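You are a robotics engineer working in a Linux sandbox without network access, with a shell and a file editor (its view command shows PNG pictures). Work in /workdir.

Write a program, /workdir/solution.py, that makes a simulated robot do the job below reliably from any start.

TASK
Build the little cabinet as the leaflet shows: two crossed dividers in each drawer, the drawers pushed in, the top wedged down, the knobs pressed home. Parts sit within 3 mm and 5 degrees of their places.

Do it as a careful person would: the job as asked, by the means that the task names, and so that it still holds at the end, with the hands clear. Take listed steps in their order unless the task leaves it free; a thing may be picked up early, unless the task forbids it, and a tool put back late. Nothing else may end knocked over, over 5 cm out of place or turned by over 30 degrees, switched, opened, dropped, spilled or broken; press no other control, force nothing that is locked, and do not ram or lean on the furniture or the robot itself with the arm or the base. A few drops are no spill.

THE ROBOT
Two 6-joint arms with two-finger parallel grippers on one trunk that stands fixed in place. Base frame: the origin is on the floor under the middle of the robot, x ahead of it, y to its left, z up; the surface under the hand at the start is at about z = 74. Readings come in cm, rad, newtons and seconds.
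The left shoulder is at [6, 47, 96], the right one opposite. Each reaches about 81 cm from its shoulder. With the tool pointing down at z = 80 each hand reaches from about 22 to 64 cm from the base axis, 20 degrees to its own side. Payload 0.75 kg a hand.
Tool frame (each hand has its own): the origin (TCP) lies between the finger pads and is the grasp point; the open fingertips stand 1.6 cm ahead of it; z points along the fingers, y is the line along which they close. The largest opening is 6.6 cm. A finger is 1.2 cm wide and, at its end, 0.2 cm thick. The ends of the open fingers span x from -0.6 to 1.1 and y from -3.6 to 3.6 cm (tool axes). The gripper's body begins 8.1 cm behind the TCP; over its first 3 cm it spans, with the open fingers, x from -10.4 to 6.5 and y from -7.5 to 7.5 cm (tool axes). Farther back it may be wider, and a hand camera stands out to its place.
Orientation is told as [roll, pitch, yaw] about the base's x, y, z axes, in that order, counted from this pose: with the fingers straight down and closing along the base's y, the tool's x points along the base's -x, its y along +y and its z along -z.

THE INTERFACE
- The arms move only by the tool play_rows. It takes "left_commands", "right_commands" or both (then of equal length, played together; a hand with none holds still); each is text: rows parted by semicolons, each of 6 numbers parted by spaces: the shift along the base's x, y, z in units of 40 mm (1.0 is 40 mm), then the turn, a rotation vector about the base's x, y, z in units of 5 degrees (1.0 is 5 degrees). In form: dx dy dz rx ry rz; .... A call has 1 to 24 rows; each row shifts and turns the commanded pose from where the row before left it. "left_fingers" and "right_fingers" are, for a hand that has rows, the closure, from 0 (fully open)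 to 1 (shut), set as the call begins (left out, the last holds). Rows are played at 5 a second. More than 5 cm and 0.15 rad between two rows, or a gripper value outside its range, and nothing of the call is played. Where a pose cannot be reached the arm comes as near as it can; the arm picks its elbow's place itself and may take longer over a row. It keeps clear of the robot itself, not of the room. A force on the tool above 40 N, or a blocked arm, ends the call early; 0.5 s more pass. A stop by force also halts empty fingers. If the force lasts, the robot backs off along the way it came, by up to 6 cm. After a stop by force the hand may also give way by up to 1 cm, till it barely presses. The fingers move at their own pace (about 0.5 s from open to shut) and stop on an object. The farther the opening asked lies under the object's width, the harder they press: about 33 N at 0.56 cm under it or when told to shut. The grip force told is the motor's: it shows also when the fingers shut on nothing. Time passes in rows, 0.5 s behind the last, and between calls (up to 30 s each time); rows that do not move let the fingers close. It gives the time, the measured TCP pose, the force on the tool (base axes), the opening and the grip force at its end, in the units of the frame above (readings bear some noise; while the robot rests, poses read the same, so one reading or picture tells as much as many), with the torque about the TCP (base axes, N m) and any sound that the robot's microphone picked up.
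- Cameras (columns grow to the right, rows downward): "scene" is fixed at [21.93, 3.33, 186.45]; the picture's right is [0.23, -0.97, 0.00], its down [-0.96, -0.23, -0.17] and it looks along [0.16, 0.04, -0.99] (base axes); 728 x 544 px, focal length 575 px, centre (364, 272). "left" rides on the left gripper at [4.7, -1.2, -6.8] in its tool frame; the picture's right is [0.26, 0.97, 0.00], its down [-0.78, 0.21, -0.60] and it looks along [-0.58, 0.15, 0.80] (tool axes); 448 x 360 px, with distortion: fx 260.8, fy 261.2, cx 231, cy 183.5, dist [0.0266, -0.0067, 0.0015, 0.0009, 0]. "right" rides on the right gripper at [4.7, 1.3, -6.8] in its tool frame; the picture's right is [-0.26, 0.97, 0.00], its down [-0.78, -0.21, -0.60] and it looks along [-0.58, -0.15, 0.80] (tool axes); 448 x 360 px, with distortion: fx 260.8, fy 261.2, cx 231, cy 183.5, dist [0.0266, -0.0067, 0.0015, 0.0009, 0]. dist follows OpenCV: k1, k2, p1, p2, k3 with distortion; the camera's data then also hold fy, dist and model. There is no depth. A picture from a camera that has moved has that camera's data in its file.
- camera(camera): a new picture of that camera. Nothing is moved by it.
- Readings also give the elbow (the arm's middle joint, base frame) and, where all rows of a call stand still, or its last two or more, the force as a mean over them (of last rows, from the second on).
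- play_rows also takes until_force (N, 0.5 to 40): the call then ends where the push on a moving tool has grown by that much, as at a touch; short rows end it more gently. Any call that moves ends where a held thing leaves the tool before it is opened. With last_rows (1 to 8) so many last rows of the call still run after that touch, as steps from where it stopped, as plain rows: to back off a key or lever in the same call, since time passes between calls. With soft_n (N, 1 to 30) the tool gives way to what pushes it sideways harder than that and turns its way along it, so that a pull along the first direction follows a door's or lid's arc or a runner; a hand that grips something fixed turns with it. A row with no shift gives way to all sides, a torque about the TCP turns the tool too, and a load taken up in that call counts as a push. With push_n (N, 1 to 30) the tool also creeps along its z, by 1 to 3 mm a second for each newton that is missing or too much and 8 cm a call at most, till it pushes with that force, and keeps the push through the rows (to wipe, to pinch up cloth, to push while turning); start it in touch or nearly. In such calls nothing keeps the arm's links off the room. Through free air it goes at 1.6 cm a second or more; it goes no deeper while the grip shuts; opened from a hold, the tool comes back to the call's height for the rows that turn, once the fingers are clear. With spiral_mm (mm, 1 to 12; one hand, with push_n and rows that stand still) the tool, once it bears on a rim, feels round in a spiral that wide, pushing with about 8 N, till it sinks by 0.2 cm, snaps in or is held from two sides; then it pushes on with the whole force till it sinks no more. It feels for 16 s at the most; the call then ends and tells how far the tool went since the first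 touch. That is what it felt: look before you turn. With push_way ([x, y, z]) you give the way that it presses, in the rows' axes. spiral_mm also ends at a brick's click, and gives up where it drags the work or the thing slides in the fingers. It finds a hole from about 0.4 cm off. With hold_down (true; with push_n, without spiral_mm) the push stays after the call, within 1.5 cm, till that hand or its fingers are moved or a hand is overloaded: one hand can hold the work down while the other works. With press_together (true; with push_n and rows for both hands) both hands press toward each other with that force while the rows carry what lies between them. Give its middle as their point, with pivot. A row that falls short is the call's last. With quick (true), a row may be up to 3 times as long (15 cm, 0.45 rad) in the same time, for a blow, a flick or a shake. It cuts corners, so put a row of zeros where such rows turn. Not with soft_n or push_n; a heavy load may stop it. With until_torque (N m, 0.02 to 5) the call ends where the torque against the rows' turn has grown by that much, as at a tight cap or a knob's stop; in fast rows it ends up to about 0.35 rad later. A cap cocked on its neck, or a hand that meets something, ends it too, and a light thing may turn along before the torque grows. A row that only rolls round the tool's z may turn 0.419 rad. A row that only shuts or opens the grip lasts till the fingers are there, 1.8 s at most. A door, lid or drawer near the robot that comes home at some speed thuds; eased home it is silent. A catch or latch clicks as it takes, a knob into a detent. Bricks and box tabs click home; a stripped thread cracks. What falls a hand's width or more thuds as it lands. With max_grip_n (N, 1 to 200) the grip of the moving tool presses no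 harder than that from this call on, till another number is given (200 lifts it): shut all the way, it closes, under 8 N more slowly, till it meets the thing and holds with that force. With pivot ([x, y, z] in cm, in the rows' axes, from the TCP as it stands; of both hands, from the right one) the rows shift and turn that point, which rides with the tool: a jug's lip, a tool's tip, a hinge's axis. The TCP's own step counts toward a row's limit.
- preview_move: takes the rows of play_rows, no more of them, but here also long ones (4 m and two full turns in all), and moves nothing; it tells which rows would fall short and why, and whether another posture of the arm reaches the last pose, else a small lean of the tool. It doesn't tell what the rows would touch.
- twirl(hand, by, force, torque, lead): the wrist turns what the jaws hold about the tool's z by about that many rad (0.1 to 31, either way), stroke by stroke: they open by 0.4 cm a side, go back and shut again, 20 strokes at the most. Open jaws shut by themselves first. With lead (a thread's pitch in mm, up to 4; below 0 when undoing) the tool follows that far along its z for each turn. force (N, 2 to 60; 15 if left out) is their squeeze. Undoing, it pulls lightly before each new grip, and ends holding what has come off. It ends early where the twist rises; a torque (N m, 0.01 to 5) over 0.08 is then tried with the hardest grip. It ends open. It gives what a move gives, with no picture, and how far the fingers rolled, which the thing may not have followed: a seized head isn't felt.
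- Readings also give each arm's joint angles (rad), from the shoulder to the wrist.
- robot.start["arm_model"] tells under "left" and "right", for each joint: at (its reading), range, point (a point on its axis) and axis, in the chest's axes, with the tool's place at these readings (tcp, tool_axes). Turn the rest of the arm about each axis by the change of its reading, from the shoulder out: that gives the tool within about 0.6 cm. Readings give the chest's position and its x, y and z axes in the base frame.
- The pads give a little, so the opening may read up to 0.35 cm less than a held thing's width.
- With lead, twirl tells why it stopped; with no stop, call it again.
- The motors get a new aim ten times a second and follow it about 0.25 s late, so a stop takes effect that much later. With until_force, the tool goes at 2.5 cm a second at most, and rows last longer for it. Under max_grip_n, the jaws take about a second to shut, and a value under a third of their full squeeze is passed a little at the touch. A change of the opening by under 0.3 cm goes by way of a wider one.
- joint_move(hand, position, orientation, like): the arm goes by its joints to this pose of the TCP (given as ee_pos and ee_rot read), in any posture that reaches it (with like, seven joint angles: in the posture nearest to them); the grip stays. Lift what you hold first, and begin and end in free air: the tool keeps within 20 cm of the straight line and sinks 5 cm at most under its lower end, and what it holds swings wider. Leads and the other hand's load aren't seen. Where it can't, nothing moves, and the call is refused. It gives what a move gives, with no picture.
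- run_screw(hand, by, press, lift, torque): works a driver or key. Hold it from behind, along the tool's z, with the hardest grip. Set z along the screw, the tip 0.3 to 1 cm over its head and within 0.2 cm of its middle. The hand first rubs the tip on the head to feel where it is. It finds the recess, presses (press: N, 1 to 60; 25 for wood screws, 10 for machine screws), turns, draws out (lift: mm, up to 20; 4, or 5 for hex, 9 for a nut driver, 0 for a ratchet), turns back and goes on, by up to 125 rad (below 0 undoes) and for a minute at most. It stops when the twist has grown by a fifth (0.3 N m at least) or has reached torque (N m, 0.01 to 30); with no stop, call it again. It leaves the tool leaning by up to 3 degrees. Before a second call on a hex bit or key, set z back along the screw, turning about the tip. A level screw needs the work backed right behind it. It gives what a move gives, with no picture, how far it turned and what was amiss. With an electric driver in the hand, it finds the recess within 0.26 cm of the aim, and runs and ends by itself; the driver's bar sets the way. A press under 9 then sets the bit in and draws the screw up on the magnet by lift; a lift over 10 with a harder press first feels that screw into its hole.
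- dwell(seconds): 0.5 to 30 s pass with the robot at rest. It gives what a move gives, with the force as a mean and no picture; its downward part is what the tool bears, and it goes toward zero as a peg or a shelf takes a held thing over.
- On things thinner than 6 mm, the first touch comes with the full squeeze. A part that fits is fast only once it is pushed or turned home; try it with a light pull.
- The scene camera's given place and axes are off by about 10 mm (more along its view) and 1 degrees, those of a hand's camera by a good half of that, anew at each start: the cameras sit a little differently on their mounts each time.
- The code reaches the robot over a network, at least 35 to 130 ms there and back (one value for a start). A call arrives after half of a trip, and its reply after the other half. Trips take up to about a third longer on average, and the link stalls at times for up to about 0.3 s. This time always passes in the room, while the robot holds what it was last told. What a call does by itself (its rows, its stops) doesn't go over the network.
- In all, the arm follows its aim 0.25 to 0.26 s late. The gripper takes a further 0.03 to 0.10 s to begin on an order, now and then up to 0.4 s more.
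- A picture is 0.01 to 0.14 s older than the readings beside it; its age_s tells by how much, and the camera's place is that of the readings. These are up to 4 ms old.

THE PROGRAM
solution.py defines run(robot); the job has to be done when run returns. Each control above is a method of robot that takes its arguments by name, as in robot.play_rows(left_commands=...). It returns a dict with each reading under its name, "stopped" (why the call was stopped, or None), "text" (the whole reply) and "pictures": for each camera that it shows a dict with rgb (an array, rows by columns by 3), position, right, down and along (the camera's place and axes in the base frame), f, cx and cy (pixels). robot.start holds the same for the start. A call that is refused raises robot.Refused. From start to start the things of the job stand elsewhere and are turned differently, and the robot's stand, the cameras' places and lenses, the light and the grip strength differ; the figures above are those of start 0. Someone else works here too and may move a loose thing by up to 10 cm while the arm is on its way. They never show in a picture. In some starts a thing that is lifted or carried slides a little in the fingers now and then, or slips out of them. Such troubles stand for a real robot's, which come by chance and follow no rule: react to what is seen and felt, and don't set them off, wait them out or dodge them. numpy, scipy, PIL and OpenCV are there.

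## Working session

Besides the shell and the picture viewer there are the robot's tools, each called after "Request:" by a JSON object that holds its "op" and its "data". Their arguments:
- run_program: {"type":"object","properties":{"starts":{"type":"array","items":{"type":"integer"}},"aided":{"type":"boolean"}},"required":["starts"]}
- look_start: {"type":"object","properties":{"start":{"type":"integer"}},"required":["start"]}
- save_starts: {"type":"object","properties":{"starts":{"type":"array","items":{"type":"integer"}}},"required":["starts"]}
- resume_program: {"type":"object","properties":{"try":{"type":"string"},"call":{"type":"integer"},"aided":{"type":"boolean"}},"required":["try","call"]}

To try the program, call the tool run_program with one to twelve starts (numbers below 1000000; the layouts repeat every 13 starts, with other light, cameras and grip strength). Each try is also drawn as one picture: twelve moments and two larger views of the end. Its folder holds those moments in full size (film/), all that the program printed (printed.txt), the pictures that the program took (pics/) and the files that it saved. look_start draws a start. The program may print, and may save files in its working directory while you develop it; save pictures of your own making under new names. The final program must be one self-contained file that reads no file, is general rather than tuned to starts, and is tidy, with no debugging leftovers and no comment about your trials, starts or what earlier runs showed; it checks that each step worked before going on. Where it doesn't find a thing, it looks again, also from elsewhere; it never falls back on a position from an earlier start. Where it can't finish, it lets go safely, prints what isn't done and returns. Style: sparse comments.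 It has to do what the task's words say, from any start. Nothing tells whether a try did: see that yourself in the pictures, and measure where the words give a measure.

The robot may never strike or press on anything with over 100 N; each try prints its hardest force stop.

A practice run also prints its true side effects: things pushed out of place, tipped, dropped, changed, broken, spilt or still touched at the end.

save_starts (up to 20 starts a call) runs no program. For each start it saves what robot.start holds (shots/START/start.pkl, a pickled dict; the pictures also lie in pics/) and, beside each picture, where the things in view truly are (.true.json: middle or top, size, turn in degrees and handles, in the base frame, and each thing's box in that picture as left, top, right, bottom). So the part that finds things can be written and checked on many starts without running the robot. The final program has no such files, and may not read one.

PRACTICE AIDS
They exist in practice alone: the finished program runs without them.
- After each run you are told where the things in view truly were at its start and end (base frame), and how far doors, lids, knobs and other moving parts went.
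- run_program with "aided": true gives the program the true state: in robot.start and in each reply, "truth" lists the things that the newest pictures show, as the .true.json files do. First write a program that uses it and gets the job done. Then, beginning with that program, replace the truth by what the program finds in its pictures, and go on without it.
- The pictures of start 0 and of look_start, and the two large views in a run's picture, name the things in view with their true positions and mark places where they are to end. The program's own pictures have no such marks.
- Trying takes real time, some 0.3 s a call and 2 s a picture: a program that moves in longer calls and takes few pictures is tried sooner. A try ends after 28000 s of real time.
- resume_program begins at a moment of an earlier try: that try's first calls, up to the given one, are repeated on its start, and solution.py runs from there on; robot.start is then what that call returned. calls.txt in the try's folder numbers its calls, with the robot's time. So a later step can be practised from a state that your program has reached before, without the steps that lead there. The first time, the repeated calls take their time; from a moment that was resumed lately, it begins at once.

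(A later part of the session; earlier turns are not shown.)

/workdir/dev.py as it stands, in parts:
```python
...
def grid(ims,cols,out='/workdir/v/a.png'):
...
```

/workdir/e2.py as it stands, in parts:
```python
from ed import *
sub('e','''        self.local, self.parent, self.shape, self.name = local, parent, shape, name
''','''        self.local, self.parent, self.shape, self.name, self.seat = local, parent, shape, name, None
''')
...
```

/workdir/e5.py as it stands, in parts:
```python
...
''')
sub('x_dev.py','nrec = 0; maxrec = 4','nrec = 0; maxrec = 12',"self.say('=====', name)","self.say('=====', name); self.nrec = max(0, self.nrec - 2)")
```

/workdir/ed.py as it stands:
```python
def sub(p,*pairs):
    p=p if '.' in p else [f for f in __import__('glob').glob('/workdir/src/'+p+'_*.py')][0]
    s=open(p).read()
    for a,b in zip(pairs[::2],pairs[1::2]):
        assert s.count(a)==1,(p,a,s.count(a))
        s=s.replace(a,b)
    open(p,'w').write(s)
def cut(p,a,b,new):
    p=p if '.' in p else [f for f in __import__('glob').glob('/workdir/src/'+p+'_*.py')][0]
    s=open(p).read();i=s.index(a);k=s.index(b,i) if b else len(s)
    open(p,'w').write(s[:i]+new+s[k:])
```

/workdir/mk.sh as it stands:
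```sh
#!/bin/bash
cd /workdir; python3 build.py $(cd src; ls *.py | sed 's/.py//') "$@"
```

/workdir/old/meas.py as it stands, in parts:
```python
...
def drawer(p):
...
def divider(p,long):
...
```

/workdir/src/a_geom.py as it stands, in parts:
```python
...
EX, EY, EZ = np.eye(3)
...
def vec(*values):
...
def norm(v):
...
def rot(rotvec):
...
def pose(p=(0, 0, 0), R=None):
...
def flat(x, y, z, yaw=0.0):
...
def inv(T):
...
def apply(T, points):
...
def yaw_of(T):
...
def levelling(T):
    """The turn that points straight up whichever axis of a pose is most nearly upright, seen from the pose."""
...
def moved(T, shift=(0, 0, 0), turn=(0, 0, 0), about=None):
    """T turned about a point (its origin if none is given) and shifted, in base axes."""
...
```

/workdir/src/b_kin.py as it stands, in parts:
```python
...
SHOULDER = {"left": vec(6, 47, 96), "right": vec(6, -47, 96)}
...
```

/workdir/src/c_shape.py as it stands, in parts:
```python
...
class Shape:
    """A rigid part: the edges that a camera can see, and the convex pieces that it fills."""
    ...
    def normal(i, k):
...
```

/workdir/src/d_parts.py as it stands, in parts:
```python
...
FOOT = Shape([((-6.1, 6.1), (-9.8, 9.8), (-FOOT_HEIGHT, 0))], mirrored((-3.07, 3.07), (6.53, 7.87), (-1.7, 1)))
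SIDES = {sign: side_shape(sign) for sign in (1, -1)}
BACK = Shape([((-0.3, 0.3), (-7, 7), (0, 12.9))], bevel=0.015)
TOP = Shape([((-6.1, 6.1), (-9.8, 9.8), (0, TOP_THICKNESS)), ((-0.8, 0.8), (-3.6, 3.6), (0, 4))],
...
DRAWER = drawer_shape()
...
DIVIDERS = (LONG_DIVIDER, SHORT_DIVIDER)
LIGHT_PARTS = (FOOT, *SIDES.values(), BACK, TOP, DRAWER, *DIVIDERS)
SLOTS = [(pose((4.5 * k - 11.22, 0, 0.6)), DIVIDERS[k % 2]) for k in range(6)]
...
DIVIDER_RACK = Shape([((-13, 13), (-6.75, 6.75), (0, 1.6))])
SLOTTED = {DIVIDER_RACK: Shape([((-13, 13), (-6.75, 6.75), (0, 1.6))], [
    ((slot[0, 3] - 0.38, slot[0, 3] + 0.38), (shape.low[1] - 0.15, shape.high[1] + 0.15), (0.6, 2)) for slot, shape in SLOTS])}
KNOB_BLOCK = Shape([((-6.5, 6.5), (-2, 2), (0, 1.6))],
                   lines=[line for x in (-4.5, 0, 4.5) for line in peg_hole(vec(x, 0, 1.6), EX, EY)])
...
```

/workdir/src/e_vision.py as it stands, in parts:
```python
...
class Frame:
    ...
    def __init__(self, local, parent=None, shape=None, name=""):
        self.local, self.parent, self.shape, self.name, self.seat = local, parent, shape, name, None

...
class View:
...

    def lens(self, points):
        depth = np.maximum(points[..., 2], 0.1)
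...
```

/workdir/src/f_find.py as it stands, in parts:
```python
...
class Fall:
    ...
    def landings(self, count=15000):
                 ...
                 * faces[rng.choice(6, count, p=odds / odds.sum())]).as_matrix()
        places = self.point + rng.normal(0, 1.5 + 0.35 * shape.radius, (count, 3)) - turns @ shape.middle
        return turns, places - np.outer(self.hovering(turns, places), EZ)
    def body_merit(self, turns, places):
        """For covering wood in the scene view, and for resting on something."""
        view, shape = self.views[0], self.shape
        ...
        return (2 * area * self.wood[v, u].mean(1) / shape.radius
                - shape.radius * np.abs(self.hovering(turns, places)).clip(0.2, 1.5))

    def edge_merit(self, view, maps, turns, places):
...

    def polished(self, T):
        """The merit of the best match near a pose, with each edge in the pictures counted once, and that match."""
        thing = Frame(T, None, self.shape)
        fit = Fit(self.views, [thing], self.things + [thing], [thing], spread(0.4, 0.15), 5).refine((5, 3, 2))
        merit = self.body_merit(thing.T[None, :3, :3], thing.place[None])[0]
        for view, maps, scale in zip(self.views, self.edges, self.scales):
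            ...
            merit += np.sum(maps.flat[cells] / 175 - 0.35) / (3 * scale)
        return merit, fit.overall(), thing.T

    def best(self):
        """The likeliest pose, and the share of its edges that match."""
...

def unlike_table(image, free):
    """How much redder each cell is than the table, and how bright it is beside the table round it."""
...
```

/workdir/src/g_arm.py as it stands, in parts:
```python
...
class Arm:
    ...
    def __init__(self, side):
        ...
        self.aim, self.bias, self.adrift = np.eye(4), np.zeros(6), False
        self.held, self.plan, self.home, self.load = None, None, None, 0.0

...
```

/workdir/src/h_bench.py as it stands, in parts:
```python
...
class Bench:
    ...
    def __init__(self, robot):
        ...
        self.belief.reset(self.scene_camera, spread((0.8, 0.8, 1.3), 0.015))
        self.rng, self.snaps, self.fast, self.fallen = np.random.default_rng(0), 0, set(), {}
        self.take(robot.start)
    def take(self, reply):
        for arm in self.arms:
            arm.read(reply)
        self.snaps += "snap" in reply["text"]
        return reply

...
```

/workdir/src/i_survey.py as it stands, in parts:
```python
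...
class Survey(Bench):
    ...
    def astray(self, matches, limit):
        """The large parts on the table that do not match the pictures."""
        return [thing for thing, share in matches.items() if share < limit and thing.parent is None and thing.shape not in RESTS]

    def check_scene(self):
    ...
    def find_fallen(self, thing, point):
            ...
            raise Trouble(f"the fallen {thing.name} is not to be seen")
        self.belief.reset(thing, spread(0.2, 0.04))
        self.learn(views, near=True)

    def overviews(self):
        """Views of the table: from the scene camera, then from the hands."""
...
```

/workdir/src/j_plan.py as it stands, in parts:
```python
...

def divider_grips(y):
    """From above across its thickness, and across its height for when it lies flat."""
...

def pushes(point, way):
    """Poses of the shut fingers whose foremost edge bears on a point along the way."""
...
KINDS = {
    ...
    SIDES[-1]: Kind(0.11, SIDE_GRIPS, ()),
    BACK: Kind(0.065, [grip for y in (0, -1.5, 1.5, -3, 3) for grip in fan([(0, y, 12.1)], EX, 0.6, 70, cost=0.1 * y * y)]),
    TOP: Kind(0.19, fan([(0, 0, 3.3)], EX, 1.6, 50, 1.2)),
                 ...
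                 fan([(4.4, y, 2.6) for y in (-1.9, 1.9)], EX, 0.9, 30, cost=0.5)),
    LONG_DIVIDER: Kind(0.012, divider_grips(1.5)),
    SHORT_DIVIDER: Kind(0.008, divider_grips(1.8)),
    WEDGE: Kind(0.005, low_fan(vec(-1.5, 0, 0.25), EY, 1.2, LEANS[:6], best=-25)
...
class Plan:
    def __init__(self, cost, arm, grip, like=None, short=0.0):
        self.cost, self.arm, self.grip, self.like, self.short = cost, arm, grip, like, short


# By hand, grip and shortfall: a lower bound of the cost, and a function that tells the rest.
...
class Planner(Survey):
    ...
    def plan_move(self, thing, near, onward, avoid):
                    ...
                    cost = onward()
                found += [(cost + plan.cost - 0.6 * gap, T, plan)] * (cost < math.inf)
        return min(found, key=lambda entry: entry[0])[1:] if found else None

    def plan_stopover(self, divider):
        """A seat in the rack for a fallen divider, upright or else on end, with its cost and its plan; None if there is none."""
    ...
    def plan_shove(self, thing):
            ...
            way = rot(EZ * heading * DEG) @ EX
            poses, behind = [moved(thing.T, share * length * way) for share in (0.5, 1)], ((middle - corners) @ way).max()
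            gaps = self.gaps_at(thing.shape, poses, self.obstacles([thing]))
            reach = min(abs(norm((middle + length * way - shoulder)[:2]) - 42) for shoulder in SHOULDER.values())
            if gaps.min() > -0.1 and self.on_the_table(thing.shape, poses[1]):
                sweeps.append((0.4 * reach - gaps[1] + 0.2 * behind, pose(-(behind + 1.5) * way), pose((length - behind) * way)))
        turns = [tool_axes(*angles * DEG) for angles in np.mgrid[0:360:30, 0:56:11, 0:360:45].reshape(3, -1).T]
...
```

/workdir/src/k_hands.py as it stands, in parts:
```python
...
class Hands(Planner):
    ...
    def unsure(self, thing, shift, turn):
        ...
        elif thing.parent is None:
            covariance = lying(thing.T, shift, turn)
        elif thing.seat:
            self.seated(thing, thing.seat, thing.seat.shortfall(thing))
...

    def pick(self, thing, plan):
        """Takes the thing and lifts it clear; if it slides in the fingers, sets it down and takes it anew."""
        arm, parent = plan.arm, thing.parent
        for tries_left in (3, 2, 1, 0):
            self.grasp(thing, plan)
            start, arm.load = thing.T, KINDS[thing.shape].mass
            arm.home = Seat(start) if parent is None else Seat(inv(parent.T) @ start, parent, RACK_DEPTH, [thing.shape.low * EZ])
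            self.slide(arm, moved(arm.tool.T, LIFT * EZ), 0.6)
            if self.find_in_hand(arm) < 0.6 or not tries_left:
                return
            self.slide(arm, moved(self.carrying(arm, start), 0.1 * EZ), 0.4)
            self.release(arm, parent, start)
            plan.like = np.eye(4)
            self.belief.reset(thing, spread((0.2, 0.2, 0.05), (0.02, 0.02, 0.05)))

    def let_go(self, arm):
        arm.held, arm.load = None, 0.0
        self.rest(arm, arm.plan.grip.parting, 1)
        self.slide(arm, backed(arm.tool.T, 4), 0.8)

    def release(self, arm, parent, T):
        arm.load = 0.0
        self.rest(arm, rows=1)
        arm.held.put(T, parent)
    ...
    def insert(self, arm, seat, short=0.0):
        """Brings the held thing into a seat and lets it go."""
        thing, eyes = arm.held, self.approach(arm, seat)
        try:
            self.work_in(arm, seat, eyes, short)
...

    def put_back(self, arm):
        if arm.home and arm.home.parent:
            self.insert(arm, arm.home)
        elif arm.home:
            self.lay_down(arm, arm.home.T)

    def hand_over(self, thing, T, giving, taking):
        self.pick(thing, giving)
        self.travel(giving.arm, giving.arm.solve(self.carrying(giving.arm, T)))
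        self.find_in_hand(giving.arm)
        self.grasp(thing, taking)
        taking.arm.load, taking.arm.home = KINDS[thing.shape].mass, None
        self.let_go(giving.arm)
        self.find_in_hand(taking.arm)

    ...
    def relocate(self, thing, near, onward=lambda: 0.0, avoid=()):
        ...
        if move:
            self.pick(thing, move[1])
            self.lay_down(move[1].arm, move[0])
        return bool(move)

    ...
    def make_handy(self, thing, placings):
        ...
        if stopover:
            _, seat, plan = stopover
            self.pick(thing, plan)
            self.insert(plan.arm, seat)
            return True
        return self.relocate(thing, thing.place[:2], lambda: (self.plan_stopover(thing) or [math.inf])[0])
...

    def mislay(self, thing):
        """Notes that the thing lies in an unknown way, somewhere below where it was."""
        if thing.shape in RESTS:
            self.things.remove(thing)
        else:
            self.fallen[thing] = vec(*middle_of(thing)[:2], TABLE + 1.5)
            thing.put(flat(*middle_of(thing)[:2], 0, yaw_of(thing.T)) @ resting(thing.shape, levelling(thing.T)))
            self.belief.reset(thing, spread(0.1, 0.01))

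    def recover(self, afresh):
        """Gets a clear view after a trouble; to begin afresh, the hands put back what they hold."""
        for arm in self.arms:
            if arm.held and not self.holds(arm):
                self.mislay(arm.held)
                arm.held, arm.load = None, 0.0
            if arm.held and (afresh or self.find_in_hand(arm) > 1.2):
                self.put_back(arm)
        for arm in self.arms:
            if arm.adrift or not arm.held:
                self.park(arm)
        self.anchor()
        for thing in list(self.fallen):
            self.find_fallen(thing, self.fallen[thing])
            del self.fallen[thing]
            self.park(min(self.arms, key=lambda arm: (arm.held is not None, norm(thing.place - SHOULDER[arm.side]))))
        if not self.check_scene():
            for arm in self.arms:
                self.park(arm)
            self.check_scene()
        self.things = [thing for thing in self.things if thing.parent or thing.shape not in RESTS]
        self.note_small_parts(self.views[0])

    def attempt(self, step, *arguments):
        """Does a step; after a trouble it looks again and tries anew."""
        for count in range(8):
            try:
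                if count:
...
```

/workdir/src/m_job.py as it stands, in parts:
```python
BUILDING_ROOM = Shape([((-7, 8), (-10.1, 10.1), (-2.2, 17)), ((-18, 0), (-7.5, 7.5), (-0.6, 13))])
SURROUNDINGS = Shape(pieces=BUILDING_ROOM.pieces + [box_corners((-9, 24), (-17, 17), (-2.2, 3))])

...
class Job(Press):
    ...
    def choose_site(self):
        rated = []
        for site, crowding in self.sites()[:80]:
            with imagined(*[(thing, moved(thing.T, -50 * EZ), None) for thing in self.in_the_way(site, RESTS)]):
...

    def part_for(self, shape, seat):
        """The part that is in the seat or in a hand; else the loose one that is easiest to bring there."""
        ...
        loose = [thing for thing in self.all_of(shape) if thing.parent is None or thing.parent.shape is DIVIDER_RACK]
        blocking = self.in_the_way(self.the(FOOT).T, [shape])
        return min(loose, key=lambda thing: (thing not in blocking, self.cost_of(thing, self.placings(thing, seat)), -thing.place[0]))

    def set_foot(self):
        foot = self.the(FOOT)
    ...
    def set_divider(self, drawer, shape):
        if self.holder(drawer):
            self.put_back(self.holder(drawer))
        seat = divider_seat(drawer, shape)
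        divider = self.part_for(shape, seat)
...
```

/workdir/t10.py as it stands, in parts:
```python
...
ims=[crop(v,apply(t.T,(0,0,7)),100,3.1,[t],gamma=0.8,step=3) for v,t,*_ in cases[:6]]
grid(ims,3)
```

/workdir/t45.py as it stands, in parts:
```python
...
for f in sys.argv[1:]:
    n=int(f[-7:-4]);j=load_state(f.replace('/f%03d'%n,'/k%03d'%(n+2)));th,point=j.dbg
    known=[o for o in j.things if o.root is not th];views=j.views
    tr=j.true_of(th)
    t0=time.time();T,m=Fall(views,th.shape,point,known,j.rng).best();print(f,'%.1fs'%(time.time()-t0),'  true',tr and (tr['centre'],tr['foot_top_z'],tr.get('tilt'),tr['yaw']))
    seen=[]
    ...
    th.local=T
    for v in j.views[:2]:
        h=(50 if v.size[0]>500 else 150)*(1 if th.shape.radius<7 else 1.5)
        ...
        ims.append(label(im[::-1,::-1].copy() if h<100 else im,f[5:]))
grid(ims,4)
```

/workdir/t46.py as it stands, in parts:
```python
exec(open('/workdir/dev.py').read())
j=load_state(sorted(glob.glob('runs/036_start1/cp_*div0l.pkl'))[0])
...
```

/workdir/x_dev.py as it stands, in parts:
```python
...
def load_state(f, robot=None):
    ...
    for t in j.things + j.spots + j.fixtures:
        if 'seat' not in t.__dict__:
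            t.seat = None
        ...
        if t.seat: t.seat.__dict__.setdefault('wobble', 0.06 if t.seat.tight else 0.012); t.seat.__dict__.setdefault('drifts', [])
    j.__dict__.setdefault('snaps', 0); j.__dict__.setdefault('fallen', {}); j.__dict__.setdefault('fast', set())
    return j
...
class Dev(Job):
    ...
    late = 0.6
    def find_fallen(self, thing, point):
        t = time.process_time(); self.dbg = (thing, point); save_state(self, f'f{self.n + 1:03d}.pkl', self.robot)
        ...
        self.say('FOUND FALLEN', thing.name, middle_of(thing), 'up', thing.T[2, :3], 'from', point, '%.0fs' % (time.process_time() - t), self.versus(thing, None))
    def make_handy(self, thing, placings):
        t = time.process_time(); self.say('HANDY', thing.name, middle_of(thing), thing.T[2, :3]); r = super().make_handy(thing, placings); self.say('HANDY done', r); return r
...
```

View /workdir/v/a.png

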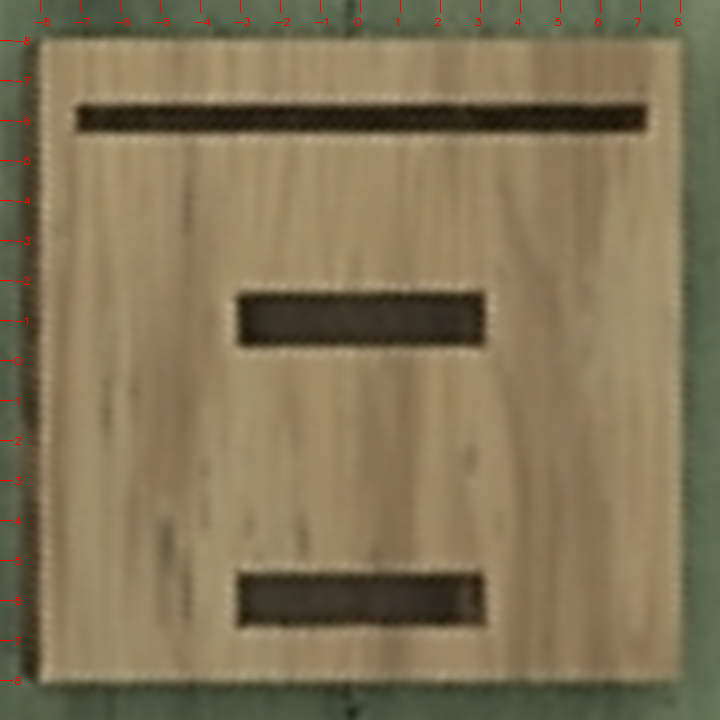

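```bash
cd /workdir; cat > e.py <<'E'
from ed import *
cut('d',"SLOTTED = ","KNOB_BLOCK = ","""SLOTTED = {PANEL_RACK: Shape([((-8, 8), (-8, 8), (0, 2.2))], [((-7.15, 7.15), (-6.39, -5.65), (0.55, 3))]
                             + [((-3.1, 3.1), (y - 0.68, y + 0.68), (0.55, 3)) for y in (-1.02, 6)]),
           DIVIDER_RACK: Shape([((-13, 13), (-6.75, 6.75), (0, 1.6))], [
               (slot[0, 3] + vec(-0.38, 0.38), vec(-1, 1) * (shape.high[1] + 0.15), (0.6, 2)) for slot, shape in SLOTS])}
""")
sub('d',"LIGHT_PARTS = (FOOT, *SIDES.values(), BACK, TOP, DRAWER, *DIVIDERS)","BOARDS = (*SIDES.values(), BACK, *DIVIDERS)\nLIGHT_PARTS = (FOOT, TOP, DRAWER, *BOARDS)")
sub('e','self.local, self.parent, self.shape, self.name, self.seat = local, parent, shape, name, None',
 'self.local, self.parent, self.shape, self.name = local, parent, shape, name\n        self.seat = self.home = None')
sub('g','self.held, self.plan, self.home, self.load = None, None, None, 0.0','self.held, self.plan, self.load = None, None, 0.0')
sub('h','self.rng, self.snaps, self.fast, self.fallen = np.random.default_rng(0), 0, set(), {}','self.rng, self.snaps, self.fast, self.lost = np.random.default_rng(0), 0, set(), []')
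sub('f',"        return merit, fit.overall(), thing.T\n","        return merit + 3 * self.shape.radius * fit.overall(), fit.overall(), thing.T\n")
cut('f','    def best(self):','def unlike_table','''    def best(self, guess):
        """The share of edges that match at the likeliest pose, and that pose."""
        results, middle = [self.polished(T) for T in self.guesses() + [guess]], self.shape.middle
        flips = [moved(np.eye(4), turn=math.pi * axis, about=middle) for axis in (EX, EY, EZ, 0 * EZ, 0 * EZ)]
        for count in (12, 6, 4, 3):
            results.sort(key=lambda result: -result[0])
            results += [self.polished(moved(T @ flip, *self.rng.normal(0, 0.02 * count, (2, 3)) * [[1], [0.6]], apply(T, middle)))
                        for _, _, T in results[:count] for flip in flips]
        global DBG; DBG = sorted(results, key=lambda result: -result[0])
        return max(results, key=lambda result: result[0])[1:]


''')
cut('i','    def find_fallen(','    def overviews(','''    def find_fallen(self, thing):
        """Searches about its last place for a large part that may lie in any way; gives its seat if it has dropped into one."""
        point, known = middle_of(thing), [other for other in self.things if other.root is not thing]
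        arm = min(self.arms, key=lambda arm: (arm.held is not None, norm(point - SHOULDER[arm.side])))
        self.look(None)
        views, side, thinnest = self.views, self.rng.normal(size=3), (thing.shape.high - thing.shape.low).argmin()
        views[0].blockers = [Frame(member.T, None, member.shape) for member in views[0].blockers]
        for subjects, distance, liking in (([], 14, lambda along: along @ side - 5 * abs(along[2] + 0.85)),
                                           ([thing], 9, lambda along: 2 * abs(along @ thing.T[:3, thinnest]) - along @ side / 2)):
            if self.observe(arm, subjects, middle_of(thing), distance + 1.6 * thing.shape.radius, liking):
                self.look(arm)
                views = views + self.views
                views[-1].frame = Frame(arm.camera.T)
                views[-1].blockers = [Frame(member.T, None, member.shape) for member in views[-1].blockers]
            fall = Fall(views, thing.shape, point, known, self.rng)
            self.dbg = (thing, point, views)
            for seat in filter(None, (thing.home, thing.seat)):
                _, match, T = fall.polished(seat.T)
                if seat.parent and match > 0.72 and np.abs(apply(inv(seat.T) @ T, thing.shape.corners) - thing.shape.corners).max() < 0.6:
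                    return seat
            match, T = fall.best(thing.T)
            thing.local = T if match > 0.5 else thing.local
        if match < 0.6:
            raise Trouble(f"the fallen {thing.name} is not to be seen")
        self.belief.reset(thing, spread(0.15, 0.03))
        self.learn(self.views, near=True)
        return None

''')
sub('i','return [thing for thing, share in matches.items() if share < limit and thing.parent is None and thing.shape not in RESTS]',
 'return [thing for thing, share in matches.items()\n                if share < limit and thing.parent is None and thing.shape not in (*RESTS, *BOARDS) and thing not in self.lost]')
cut('j','def divider_grips','def pushes','''def divider_grips(y, half):
    """Across its thickness from above and, for when it has fallen, from other sides and across its height."""
    return (fan([(0, -y, 2.4), (0, y, 2.4)], EX, 0.6, 50) + fan([(0, -y, 0.6), (0, y, 0.6)], EX, 0.6, 50, cost=1, down=EZ)
            + [grip for end in (-1, 1) for grip in fan([(0, end * (half - 0.5), 1.5)], EX, 0.6, 40, cost=1, down=-end * EY)
               + low_fan(vec(-0.14, end * y, 1.5), EZ, 3.0, range(-55, 56, 11), 1, spare=1.2, down=-EX)])


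''')
sub('j','divider_grips(1.5)','divider_grips(1.5, LONG_DIVIDER.high[1])','divider_grips(1.8)','divider_grips(1.8, SHORT_DIVIDER.high[1])',
 "cost=0.1 * y * y)]),","cost=0.1 * y * y)],\n               [moved(np.eye(4), turn=math.pi * axis, about=BACK.middle) for axis in (EX, EY, EZ)]),",
 "        self.cost, self.arm, self.grip, self.like, self.short = cost, arm, grip, like, short\n","        self.cost, self.arm, self.grip, self.like, self.short = cost, arm, grip, like, short\n        self.interim = False\n")
sub('k','''            covariance = lying(thing.T, shift, turn)
        elif thing.seat:''','''            covariance = lying(thing.T, shift, turn, *(shift, turn) * (thing.shape in BOARDS))
        elif thing.seat:''')
cut('k','    def pick(self','    def let_go','''    def pick(self, thing, plan):
        """Takes the thing and lifts it clear; if it slides in the fingers, sets it down and takes it anew."""
        arm, parent = plan.arm, thing.parent
        fallen = parent is None and thing.shape in BOARDS
        self.lost += [thing] * fallen
        for tries_left in (3, 2, 1, 0):
            self.grasp(thing, plan)
            start, arm.load = thing.T, KINDS[thing.shape].mass
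            if fallen:
                self.lost.remove(thing)
            elif parent is None:
                thing.home = Seat(start)
            elif thing.home is None:
                thing.home = Seat(inv(parent.T) @ start, parent, RACK_DEPTH, [thing.shape.low * EZ])
            self.slide(arm, moved(arm.tool.T, LIFT * EZ), 0.6)
            if self.find_in_hand(arm) < 0.6 or fallen or not tries_left:
                return
            self.slide(arm, moved(self.carrying(arm, start), 0.1 * EZ), 0.4)
            self.release(arm, parent, start)
            plan.like = np.eye(4)
            self.belief.reset(thing, spread((0.2, 0.2, 0.05), (0.02, 0.02, 0.05)))

''')
cut('k','    def put_back(self','    def hand_over','''    def put_back(self, arm):
        home = arm.plan.interim or arm.held.home
        if home and home.parent:
            self.insert(arm, home)
        elif home:
            self.lay_down(arm, home.T)

    def move(self, thing, seat, plan):
        """Brings a thing to a place where it is to wait."""
        plan.interim = seat
        self.pick(thing, plan)
        self.put_back(plan.arm)

''')
sub('j',"        self.interim = False\n","        self.interim = None\n","return min(found, key=lambda entry: entry[0])[1:] if found else None\n\n    def plan_stopover","return min(found, key=lambda entry: entry[0])[1:] if found else None\n\n    def plan_stopover",
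 "found += [(cost + plan.cost - 0.6 * gap, T, plan)]","found += [(cost + plan.cost - 0.6 * gap, Seat(T), plan)]")
sub('k',"taking.arm.load, taking.arm.home = KINDS[thing.shape].mass, None","taking.arm.load = KINDS[thing.shape].mass",
"""            self.pick(thing, move[1])
            self.lay_down(move[1].arm, move[0])
""","""            self.move(thing, *move)
""","""            _, seat, plan = stopover
            self.pick(thing, plan)
            self.insert(plan.arm, seat)
""","""            self.move(thing, *stopover[1:])
""","        thing, eyes = arm.held, self.approach(arm, seat)\n","        thing, thing.seat = arm.held, seat\n        eyes = self.approach(arm, seat)\n")
cut('k','    def mislay(self','    def attempt(','''    def mislay(self, thing):
        """Notes that the thing lies in an unknown way, somewhere below where it was."""
        if thing.shape in RESTS:
            self.things.remove(thing)
        else:
            self.lost.append(thing)
            thing.put(flat(*middle_of(thing)[:2], 0, yaw_of(thing.T)) @ resting(thing.shape, levelling(thing.T)))
            self.belief.reset(thing, spread(0.1, 0.01))

    def recover(self, afresh):
        """Gets a clear view after a trouble; to begin afresh, the hands put back what they hold."""
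        for arm in self.arms:
            if arm.held and not self.holds(arm):
                self.mislay(arm.held)
                arm.held, arm.load = None, 0.0
            if arm.held and (afresh or arm.plan.interim or self.find_in_hand(arm) > 1.2):
                self.put_back(arm)
        for arm in self.arms:
            if arm.adrift or not arm.held:
                self.park(arm)
        self.anchor()
        while self.lost:
            seat = self.find_fallen(self.lost[0])
            if seat:
                self.seated(self.lost[0], seat)
            del self.lost[0]
            for arm in self.arms:
                self.park(arm)
        if not self.check_scene():
            for arm in self.arms:
                self.park(arm)
            self.check_scene()
        self.things = [thing for thing in self.things if thing.parent or thing.shape not in RESTS]
        self.note_small_parts(self.views[0])

''')
sub('m',"""            for arm in self.arms:
                if arm.held:
                    self.put_back(arm)
            self.site""","            self.site","""        if self.holder(drawer):
            self.put_back(self.holder(drawer))
""","",
"""        blocking = self.in_the_way(self.the(FOOT).T, [shape])
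""","""        blocking = self.in_the_way(self.the(FOOT).T, [shape]) + [
            thing for drawer in self.all_of(DRAWER) for thing in self.in_the_way(drawer.T, DIVIDERS, DRAWER_ROOM)]
""","SURROUNDINGS = ","DRAWER_ROOM = Shape([((-5.5, 5.5), (-7, 7), (0, 8))])\nSURROUNDINGS = ")
cut('x_dev.py','    def find_fallen','    def make_handy','''    def find_fallen(self, thing):
        t = time.process_time(); point = middle_of(thing)
        try: r = super().find_fallen(thing)
        finally: save_state(self, f'f{self.n:03d}.pkl', self.robot); self.dbg = None
        self.say('FOUND FALLEN', 'in seat' if r else '', thing.name, middle_of(thing), 'up', thing.T[2, :3], 'from', point, '%.0fs' % (time.process_time() - t), self.versus(thing, None))
        return r
''')
sub('x_dev.py',"j.__dict__.setdefault('fallen', {})","j.__dict__.setdefault('lost', [])","        if 'seat' not in t.__dict__:","        t.__dict__.setdefault('home', None)\n        if 'seat' not in t.__dict__:")
sub('t45.py',"n=int(f[-7:-4]);j=load_state(f.replace('/f%03d'%n,'/k%03d'%(n+2)));th,point=j.dbg\n","j=load_state(f);th,point,j.views=j.dbg\n",
"T,m=Fall(views,th.shape,point,known,j.rng).best()","m,T=Fall(views,th.shape,point,known,j.rng).best(th.T)","j.views[:2]","j.views","grid(ims,4)","grid(ims,3)")
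E
python3 e.py; grep -n "\.seat\b" src/*.py
```

```text
src/e_vision.py:21:        self.seat = self.home = None
src/i_survey.py:164:            for seat in filter(None, (thing.home, thing.seat)):
src/j_plan.py:99:        return thing.parent is self.parent and thing.seat is not None and norm(thing.seat.place - self.place) < 0.1
src/k_hands.py:13:        thing.seat = seat
src/k_hands.py:23:        elif thing.seat:
src/k_hands.py:24:            self.seated(thing, thing.seat, thing.seat.shortfall(thing))
src/k_hands.py:25:            covariance = spread(min(shift, 0.25 * thing.seat.depth) * thing.seat.own_way, 0)
src/k_hands.py:293:        thing, thing.seat = arm.held, seat
src/l_press.py:68:        self.seated(seat.parent, seat.parent.seat)
```

```bash
cd /workdir; cat > e.py <<'E'
from ed import *
sub('k',"taking.arm.load = KINDS[thing.shape].mass","taking.arm.load, thing.home = KINDS[thing.shape].mass, None")
sub('i',"""        self.belief.reset(thing, spread(0.15, 0.03))
        self.learn(self.views, near=True)
""","""        self.belief.reset(thing, spread(0.2, 0.04))
""","""        views, side, thinnest = self.views, self.rng.normal(size=3), (thing.shape.high - thing.shape.low).argmin()
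        views[0].blockers = [Frame(member.T, None, member.shape) for member in views[0].blockers]
""","""        views, side, thinnest = [self.views[0].frozen()], self.rng.normal(size=3), (thing.shape.high - thing.shape.low).argmin()
""","""                views = views + self.views
                views[-1].frame = Frame(arm.camera.T)
                views[-1].blockers = [Frame(member.T, None, member.shape) for member in views[-1].blockers]
""","""                views.append(self.views[0].frozen())
""")
sub('e',"    def lens(self, points):",'''    def frozen(self):
        """Keeps the view valid when the arms move on."""
        self.frame, self.blockers = Frame(self.frame.T), [Frame(member.T, None, member.shape) for member in self.blockers]
        return self

    def lens(self, points):''')
sub('f',"self.point + rng.normal(0, 1.5 + 0.35 * shape.radius, (count, 3)) - turns","self.point + rng.standard_t(2, (count, 3)).clip(-8, 8) * (2 + 0.3 * shape.radius) - turns")
sub('i',"fall = Fall(views, thing.shape, point, known, self.rng)","fall = Fall(views, thing.shape, middle_of(thing), known, self.rng)")
E
python3 e.py; ./mk.sh x_dev.py x3.py; grep -n "scales = " src/f_find.py; cat > t47.py <<'E'
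exec(open('/workdir/dev.py').read())
# plans for the fallen states found in 039
for f in sys.argv[1:]:
    n=int(f[-7:-4]);j=load_state(f.replace('/f%03d'%n,'/k%03d'%(n+2)));th,point=j.dbg
    known=[o for o in j.things if o.root is not th]
    m,th.local=Fall(j.views,th.shape,point,known,j.rng).best(th.T)
    for a in j.arms: a.q=a.solve(PARKED[a.side]);a.refresh()
    t0=time.time();seat=divider_seat(j.all_of(DRAWER)[2],th.shape);p=j.plan(th,j.placings(th,seat));s=j.plan_stopover(th);t1=time.time()
    print(f,'%.2f'%m,middle_of(th),th.T[2,:3],'direct',p and p.cost,'stop',s and (s[0],s[1].own_way,s[2].grip.width,s[2].grip.T[:3,2]),'%.1fs'%(t1-t0))
    if not s:
        mv=j.plan_move(th,th.place[:2],lambda:(j.plan_stopover(th) or [math.inf])[0],());t2=time.time();sh=j.plan_shove(th)
        print('   move',mv and (mv[0].place,mv[1].cost),'%.1fs'%(t2-t1),'shove',sh and (sh[0].side,sh[1][:3,3],sh[2][:3,3]),'%.1fs'%(time.time()-t2))
E
python3 t47.py runs/039_start2/f*.pkl runs/039_start3/f0[13]*.pkl
```

```text
3014 lines
132:        self.scales = [view.focal[0] / norm(point - view.frame.place) for view in views]
runs/039_start2/f016.pkl 0.74 [41.99 38.08 78.14] [0.   0.18 0.98] direct 0.6476592833752709 stop (0.5653644151574095, array([-0., -0., -1.]), 0.6, array([ 0.,  0., -1.])) 0.5s
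runs/039_start2/f031.pkl 0.85 [42.14 33.79 76.75] [ 0.79 -0.6   0.14] direct None stop None 0.4s
   move None 5.2s shove ('left', array([38.6 , 34.12, 75.8 ]), array([43.1 , 34.12, 75.8 ])) 3.4s
runs/039_start2/f046.pkl 0.94 [67.17 41.37 78.42] [-0.49  0.57 -0.65] direct None stop (7.774385047710795, array([-0., -1., -0.]), 0.6, array([ 0.  , -0.98,  0.17])) 0.7s
runs/039_start3/f016.pkl 0.77 [32.09 38.66 75.94] [ 0.99 -0.01  0.1 ] direct None stop None 0.0s
   move None 0.1s shove None 7.2s
runs/039_start3/f032.pkl 0.91 [42.18 38.9  77.14] [-0.01  0.01  1.  ] direct 0.7499645068680078 stop (0.5462515582458467, array([-0., -0., -1.]), 0.6, array([ 0.,  0., -1.])) 0.6s
```

```bash
cd /workdir; cat > e.py <<'E'
from ed import *
sub('i',"point, known = middle_of(thing), [other for other in self.things if other.root is not thing]","point, known = middle_of(thing), [other for other in self.things + self.fixtures[1:] if other.root is not thing]")
sub('f','''        """For covering wood in the scene view, and for resting on something."""''','''        """For covering wood in the scene view, for resting on something and for being near the point."""''',
"""                - shape.radius * np.abs(self.hovering(turns, places)).clip(0.2, 1.5))""","""                - shape.radius * np.abs(self.hovering(turns, places)).clip(0.2, 1.5)
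                - 0.4 * np.linalg.norm(places + turns @ shape.middle - self.point, axis=1))""",
'''    def polished(self, T):''','''    def polished(self, T, level=False):''',
'''        thing = Frame(T, None, self.shape)
        fit = Fit(self.views, [thing], self.things + [thing], [thing], spread(0.4, 0.15), 5).refine((5, 3, 2))
''','''        thing, prior = Frame(T, None, self.shape), lying(T, 0.4, 0.15, 0.1) if level else spread(0.4, 0.15)
        fit = Fit(self.views, [thing], self.things + [thing], [thing], prior, 5).refine((5, 3, 2))
''',
'''        return merit + 3 * self.shape.radius * fit.overall(), fit.overall(), thing.T
''','''        return merit + self.shape.radius * (3 * fit.overall() + 0.3 * level), fit.overall(), thing.T

    def levelled(self, T):
        up = T[:3, :3] @ rot(levelling(T))[2]
        T = moved(T, turn=np.cross(up, EZ) / np.sinc(math.acos(min(up[2], 1)) / math.pi), about=apply(T, self.shape.middle))
        return moved(T, -EZ * self.hovering(T[None, :3, :3], T[None, :3, 3]))
''',
'''            results += [self.polished(moved(''','''            results += [self.polished(self.levelled(T), True) for _, _, T in results[:count]]
            results += [self.polished(moved(''')
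sub('j',"if gaps.min() > -0.1 and self.on","if gaps[1:].min() > min(gaps[0], 0) - 0.1 and self.on","for share in (0.5, 1)], ((middle","for share in (0, 0.5, 1)], ((middle","self.on_the_table(thing.shape, poses[1])","self.on_the_table(thing.shape, poses[2])","0.4 * reach - gaps[1] +","0.4 * reach - gaps[2] +")
sub('m',"DRAWER_ROOM = Shape([((-5.5, 5.5), (-7, 7), (0, 8))])\n","")
cut('m','    def part_for(','    def set_foot','''    def urgent(self, thing, cost):
        """Whether a loose part lies where the work is done, or keeps the fingers from a fallen divider."""
        if thing.shape not in DIVIDERS:
            return thing in self.in_the_way(self.the(FOOT).T, [thing.shape])
        near = [other for other in self.all_of(*DIVIDERS if thing.parent else [DRAWER]) if other.parent is None]
        return self.gaps_at(thing.shape, [thing.T], near)[0] < 1.8 and (cost < math.inf or thing.parent is None)

    def part_for(self, shape, seat):
        """The part that is in the seat or in a hand; else the loose one that is easiest to bring there."""
        for thing in self.all_of(shape):
            if seat.has(thing) or self.holder(thing):
                return thing
        if shape in RESTS:
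            self.find_small_part(shape)
        costs = {thing: self.cost_of(thing, self.placings(thing, seat)) for thing in self.all_of(shape)
                 if thing.parent is None or thing.parent.shape is DIVIDER_RACK}
        return min(costs, key=lambda thing: (not self.urgent(thing, costs[thing]), costs[thing], -thing.place[0]))

''')
sub('t47.py',"for o in j.things if","for o in j.things+j.fixtures[1:] if")
sub('t45.py',"for o in j.things if","for o in j.things+j.fixtures[1:] if")
sub('t47.py',"    t0=time.time();seat=","    if 'start3/f016' in f: j.things=[t for t in j.things if not(t.shape is SHORT_DIVIDER and t.place[0]<36)]\n    t0=time.time();seat=")
E
python3 e.py; ./mk.sh x_dev.py x3.py;python3 t47.py runs/039_start2/f*.pkl runs/039_start3/f0[13]*.pkl
```

```text
3026 lines
runs/039_start2/f016.pkl 0.74 [41.99 38.08 78.14] [0.   0.18 0.98] direct 0.647789072791839 stop (0.565551028751695, array([-0., -0., -1.]), 0.6, array([ 0.,  0., -1.])) 0.5s
runs/039_start2/f031.pkl 0.85 [42.14 33.79 76.75] [ 0.79 -0.6   0.14] direct None stop None 0.3s
   move None 4.7s shove ('left', array([38.6 , 34.12, 75.8 ]), array([43.1 , 34.12, 75.8 ])) 2.9s
runs/039_start2/f046.pkl 0.87 [41.69 35.78 75.42] [ 0.64 -0.07  0.76] direct None stop None 0.7s
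   move None 0.2s shove None 5.0s
runs/039_start3/f016.pkl 0.86 [32.08 38.64 75.92] [ 1.  0. -0.] direct None stop (10.092163029288113, array([-0., -1., -0.]), 3.0, array([-0.84, -0.54,  0.  ])) 0.1s
runs/039_start3/f032.pkl 0.91 [42.17 38.89 77.16] [-0.01  0.01  1.  ] direct 0.7501782435877618 stop (0.5460118541683091, array([-0., -0., -1.]), 0.6, array([ 0.,  0., -1.])) 0.5s
```

```bash
cd /workdir; echo '{"first":"div0l","last":"div2s","drops":["divider"]}' > cfg.json
```

```text
(no output)
```

Request:
{"op": "run_program", "data": {"starts": [2,3,4,7], "aided": true}}

```text
start 2: the program ran to its end; ended at 477 s after 179 calls; force stops 0; side effects: none; picture: runs/040_start2/film.png
truly, at the start (base frame, cm): cabinet foot middle [45.1, 6.9, 75.1], turned -82.0 degrees; cabinet side middle [51.3, -7.9, 83.7], turned -90.0 degrees; cabinet side middle [51.3, -14.1, 83.7], turned -90.0 degrees; cabinet back middle [51.3, -19.7, 81.0], turned 0.0 degrees; cabinet top middle [34.2, -15.9, 76.0], turned -87.0 degrees; tusk wedge middle [62.3, -24.1, 74.6], turned 17.0 degrees; tusk wedge middle [62.6, 10.8, 74.6], turned -61.0 degrees; drawer box middle [31.8, 26.3, 75.8], turned -81.0 degrees; long divider middle [30.6, 44.0, 76.1], turned -90.0 degrees; short divider middle [35.0, 44.0, 76.1], turned -90.0 degrees; drawer box middle [44.8, 25.9, 75.8], turned -86.0 degrees; long divider middle [39.6, 44.0, 76.1], turned -90.0 degrees; short divider middle [44.0, 44.0, 76.1], turned -90.0 degrees; drawer box middle [60.5, 27.6, 75.8], turned -91.0 degrees; long divider middle [48.6, 44.0, 76.1], turned -90.0 degrees; drawer knob middle [51.2, -41.8, 75.5], turned -105.0 degrees
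truly, at the end (base frame, cm): cabinet foot middle [45.1, 6.9, 75.1], turned -82.0 degrees; cabinet side middle [51.3, -7.9, 83.7], turned -90.0 degrees; cabinet side middle [51.3, -14.1, 83.7], turned -90.0 degrees; cabinet back middle [51.3, -19.7, 81.0], turned 0.0 degrees; cabinet top middle [34.2, -15.9, 76.0], turned -87.0 degrees; tusk wedge middle [62.3, -24.1, 74.6], turned 17.0 degrees; tusk wedge middle [62.6, 10.8, 74.6], turned -61.0 degrees; drawer box middle [31.6, 26.5, 75.8], turned -80.0 degrees; long divider middle [34.4, 38.8, 77.1], turned -24.0 degrees; short divider middle [35.0, 44.0, 76.1], turned -90.0 degrees; drawer box middle [44.8, 25.8, 75.8], turned -86.0 degrees; long divider middle [31.9, 26.6, 75.9], turned 100.0 degrees; short divider middle [45.1, 43.4, 75.9], turned -73.0 degrees; drawer box middle [60.5, 27.6, 75.8], turned -91.0 degrees; long divider middle [42.8, 38.1, 75.9], turned -57.0 degrees; short divider middle [32.0, 26.5, 75.9], turned 10.0 degrees
begin 67; (forced drop) div0l 112; (forced drop) div0s 136; (the long divider has been moved) (forced drop) (the fallen long divider is not to be seen) (no grip brings the long divider to its place) (no grip brings the long divider to its place) (no grip brings the long divider to its place) (no grip brings the long divider to its place) div1l TROUBLE no grip brings the long divider to its place;

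start 3: the program ran to its end; ended at 689 s after 199 calls; force stops 0; side effects: none; picture: runs/040_start3/film.png
truly, at the start (base frame, cm): cabinet foot middle [46.5, 4.1, 75.1], turned -24.0 degrees; cabinet side middle [51.3, -12.9, 83.7], turned -90.0 degrees; cabinet side middle [51.3, -19.1, 83.7], turned -90.0 degrees; cabinet back middle [51.3, -24.7, 81.0], turned 0.0 degrees; cabinet top middle [35.2, -18.8, 76.0], turned -92.0 degrees; tusk wedge middle [30.3, -48.2, 74.6], turned -16.0 degrees; tusk wedge middle [53.9, -38.2, 74.6], turned 92.0 degrees; drawer box middle [30.5, 23.7, 75.8], turned -91.0 degrees; long divider middle [30.6, 39.0, 76.1], turned -90.0 degrees; short divider middle [35.0, 39.0, 76.1], turned -90.0 degrees; drawer box middle [43.2, 23.4, 75.8], turned -85.0 degrees; long divider middle [39.6, 39.0, 76.1], turned -90.0 degrees; short divider middle [44.0, 39.0, 76.1], turned -90.0 degrees; drawer box middle [60.9, 23.8, 75.8], turned -91.0 degrees; long divider middle [48.6, 39.0, 76.1], turned -90.0 degrees; short divider middle [53.0, 39.0, 76.1], turned -90.0 degrees
truly, at the end (base frame, cm): cabinet foot middle [46.5, 4.1, 75.1], turned -24.0 degrees; cabinet side middle [51.3, -12.9, 83.7], turned -90.0 degrees; cabinet side middle [51.3, -19.1, 83.7], turned -90.0 degrees; cabinet back middle [51.3, -24.7, 81.0], turned 0.0 degrees; cabinet top middle [35.2, -18.8, 76.0], turned -92.0 degrees; tusk wedge middle [30.3, -48.2, 74.6], turned -16.0 degrees; tusk wedge middle [53.9, -38.2, 74.6], turned 92.0 degrees; drawer box middle [30.5, 23.8, 75.8], turned -90.0 degrees; long divider middle [30.6, 39.0, 76.1], turned -90.0 degrees; short divider middle [36.2, 39.0, 75.9], turned -90.0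 degrees; drawer box middle [43.2, 23.4, 75.8], turned -85.0 degrees; long divider middle [30.9, 23.8, 75.9], turned -91.0 degrees; short divider middle [30.9, 23.8, 75.9], turned -1.0 degrees; drawer box middle [60.9, 23.8, 75.8], turned -91.0 degrees; long divider middle [50.0, 39.1, 75.9], turned -90.0 degrees; short divider middle [53.0, 39.0, 76.1], turned -90.0 degrees
begin 67; (forced drop) div0l 111; (forced drop) div0s 105; (forced drop) (the fallen long divider is not to be seen) (the fallen long divider is not to be seen) (the fallen long divider is not to be seen) (the fallen long divider is not to be seen) (the fallen long divider is not to be seen) (the fallen long divider is not to be seen) div1l TROUBLE the fallen long divider is not to be seen;

start 4: the program ran to its end; ended at 511 s after 135 calls; force stops 0; side effects: none; picture: runs/040_start4/film.png
truly, at the start (base frame, cm): cabinet foot middle [42.3, 7.9, 75.1], turned 63.0 degrees; cabinet side middle [51.3, -7.9, 83.7], turned -90.0 degrees; cabinet side middle [51.3, -14.1, 83.7], turned -90.0 degrees; cabinet back middle [51.3, -19.7, 81.0], turned 0.0 degrees; cabinet top middle [34.1, -15.0, 76.0], turned -90.0 degrees; tusk wedge middle [65.7, -19.2, 74.6], turned -130.0 degrees; tusk wedge middle [56.9, 3.7, 74.6], turned 7.0 degrees; drawer box middle [31.7, 29.1, 75.8], turned -96.0 degrees; long divider middle [30.6, 44.0, 76.1], turned -90.0 degrees; short divider middle [35.0, 44.0, 76.1], turned -90.0 degrees; drawer box middle [45.0, 27.7, 75.8], turned -89.0 degrees; long divider middle [39.6, 44.0, 76.1], turned -90.0 degrees; short divider middle [44.0, 44.0, 76.1], turned -90.0 degrees; drawer box middle [58.2, 27.5, 75.8], turned -90.0 degrees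; long divider middle [48.6, 44.0, 76.1], turned -90.0 degrees; short divider middle [53.0, 44.0, 76.1], turned -90.0 degrees
truly, at the end (base frame, cm): cabinet foot middle [42.3, 7.9, 75.1], turned 63.0 degrees; cabinet side middle [51.3, -7.9, 83.7], turned -90.0 degrees; cabinet side middle [51.3, -14.1, 83.7], turned -90.0 degrees; cabinet back middle [51.3, -19.7, 81.0], turned 0.0 degrees; cabinet top middle [34.1, -15.0, 76.0], turned -90.0 degrees; tusk wedge middle [65.7, -19.2, 74.6], turned -130.0 degrees; tusk wedge middle [56.9, 3.7, 74.6], turned 7.0 degrees; drawer box middle [31.8, 29.3, 75.8], turned -96.0 degrees; long divider middle [30.6, 44.0, 76.1], turned -90.0 degrees; short divider middle [35.0, 44.0, 76.1], turned -90.0 degrees; drawer box middle [45.0, 27.7, 75.8], turned -89.0 degrees; long divider middle [32.2, 29.3, 75.9], turned 85.0 degrees; short divider middle [44.0, 44.0, 76.1], turned -90.0 degrees; drawer box middle [58.2, 27.5, 75.8], turned -90.0 degrees; long divider middle [48.5, 43.9, 76.1], turned -90.0 degrees; short divider middle [51.0, 43.2, 75.9], turned -91.0 degrees
begin 62; (forced drop) div0l 72; (forced drop) (the fallen short divider is not to be seen) (the fallen short divider is not to be seen) (the fallen short divider is not to be seen) (the fallen short divider is not to be seen) (the fallen short divider is not to be seen) (the fallen short divider is not to be seen) div0s TROUBLE the fallen short divider is not to be seen;

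start 7: the program ran to its end; ended at 269 s after 107 calls; force stops 0; side effects: none; picture: runs/040_start7/film.png
truly, at the start (base frame, cm): cabinet foot middle [38.8, 2.4, 75.1], turned -66.0 degrees; cabinet side middle [56.3, -12.9, 83.7], turned -90.0 degrees; cabinet side middle [56.3, -19.1, 83.7], turned -90.0 degrees; cabinet back middle [56.3, -24.7, 81.0], turned 0.0 degrees; cabinet top middle [38.6, -22.8, 76.0], turned -85.0 degrees; tusk wedge middle [44.4, -45.8, 74.6], turned -31.0 degrees; tusk wedge middle [57.6, -31.0, 74.6], turned 51.0 degrees; drawer box middle [37.5, 23.0, 75.8], turned -87.0 degrees; long divider middle [35.6, 39.0, 76.1], turned -90.0 degrees; short divider middle [40.0, 39.0, 76.1], turned -90.0 degrees; drawer box middle [49.9, 23.7, 75.8], turned -95.0 degrees; long divider middle [44.6, 39.0, 76.1], turned -90.0 degrees; short divider middle [49.0, 39.0, 76.1], turned -90.0 degrees; drawer box middle [63.4, 22.0, 75.8], turned -94.0 degrees; long divider middle [53.6, 39.0, 76.1], turned -90.0 degrees; short divider middle [58.0, 39.0, 76.1], turned -90.0 degrees
truly, at the end (base frame, cm): cabinet foot middle [38.8, 2.4, 75.1], turned -66.0 degrees; cabinet side middle [56.3, -12.9, 83.7], turned -90.0 degrees; cabinet side middle [56.3, -19.1, 83.7], turned -90.0 degrees; cabinet back middle [56.3, -24.7, 81.0], turned 0.0 degrees; cabinet top middle [38.6, -22.8, 76.0], turned -85.0 degrees; tusk wedge middle [44.4, -45.8, 74.6], turned -31.0 degrees; tusk wedge middle [57.6, -31.0, 74.6], turned 51.0 degrees; drawer box middle [37.7, 22.9, 75.8], turned -85.0 degrees; long divider middle [29.2, 38.4, 74.3], turned -88.0 degrees; short divider middle [41.2, 31.6, 75.6], turned -23.0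 degrees; drawer box middle [49.9, 23.7, 75.8], turned -95.0 degrees; long divider middle [38.1, 22.9, 75.9], turned -85.0 degrees; short divider middle [49.0, 39.0, 76.1], turned -90.0 degrees; drawer box middle [63.4, 22.0, 75.8], turned -94.0 degrees; long divider middle [53.6, 39.0, 76.1], turned -90.0 degrees; short divider middle [58.0, 39.0, 76.1], turned -90.0 degrees
begin 66; (forced drop) div0l 104; (forced drop) (no grip brings the short divider to its place) (no grip brings the short divider to its place) (no grip brings the short divider to its place) (no grip brings the short divider to its place) (no grip brings the short divider to its place) (no grip brings the short divider to its place) div0s TROUBLE no grip brings the short divider to its place;
```

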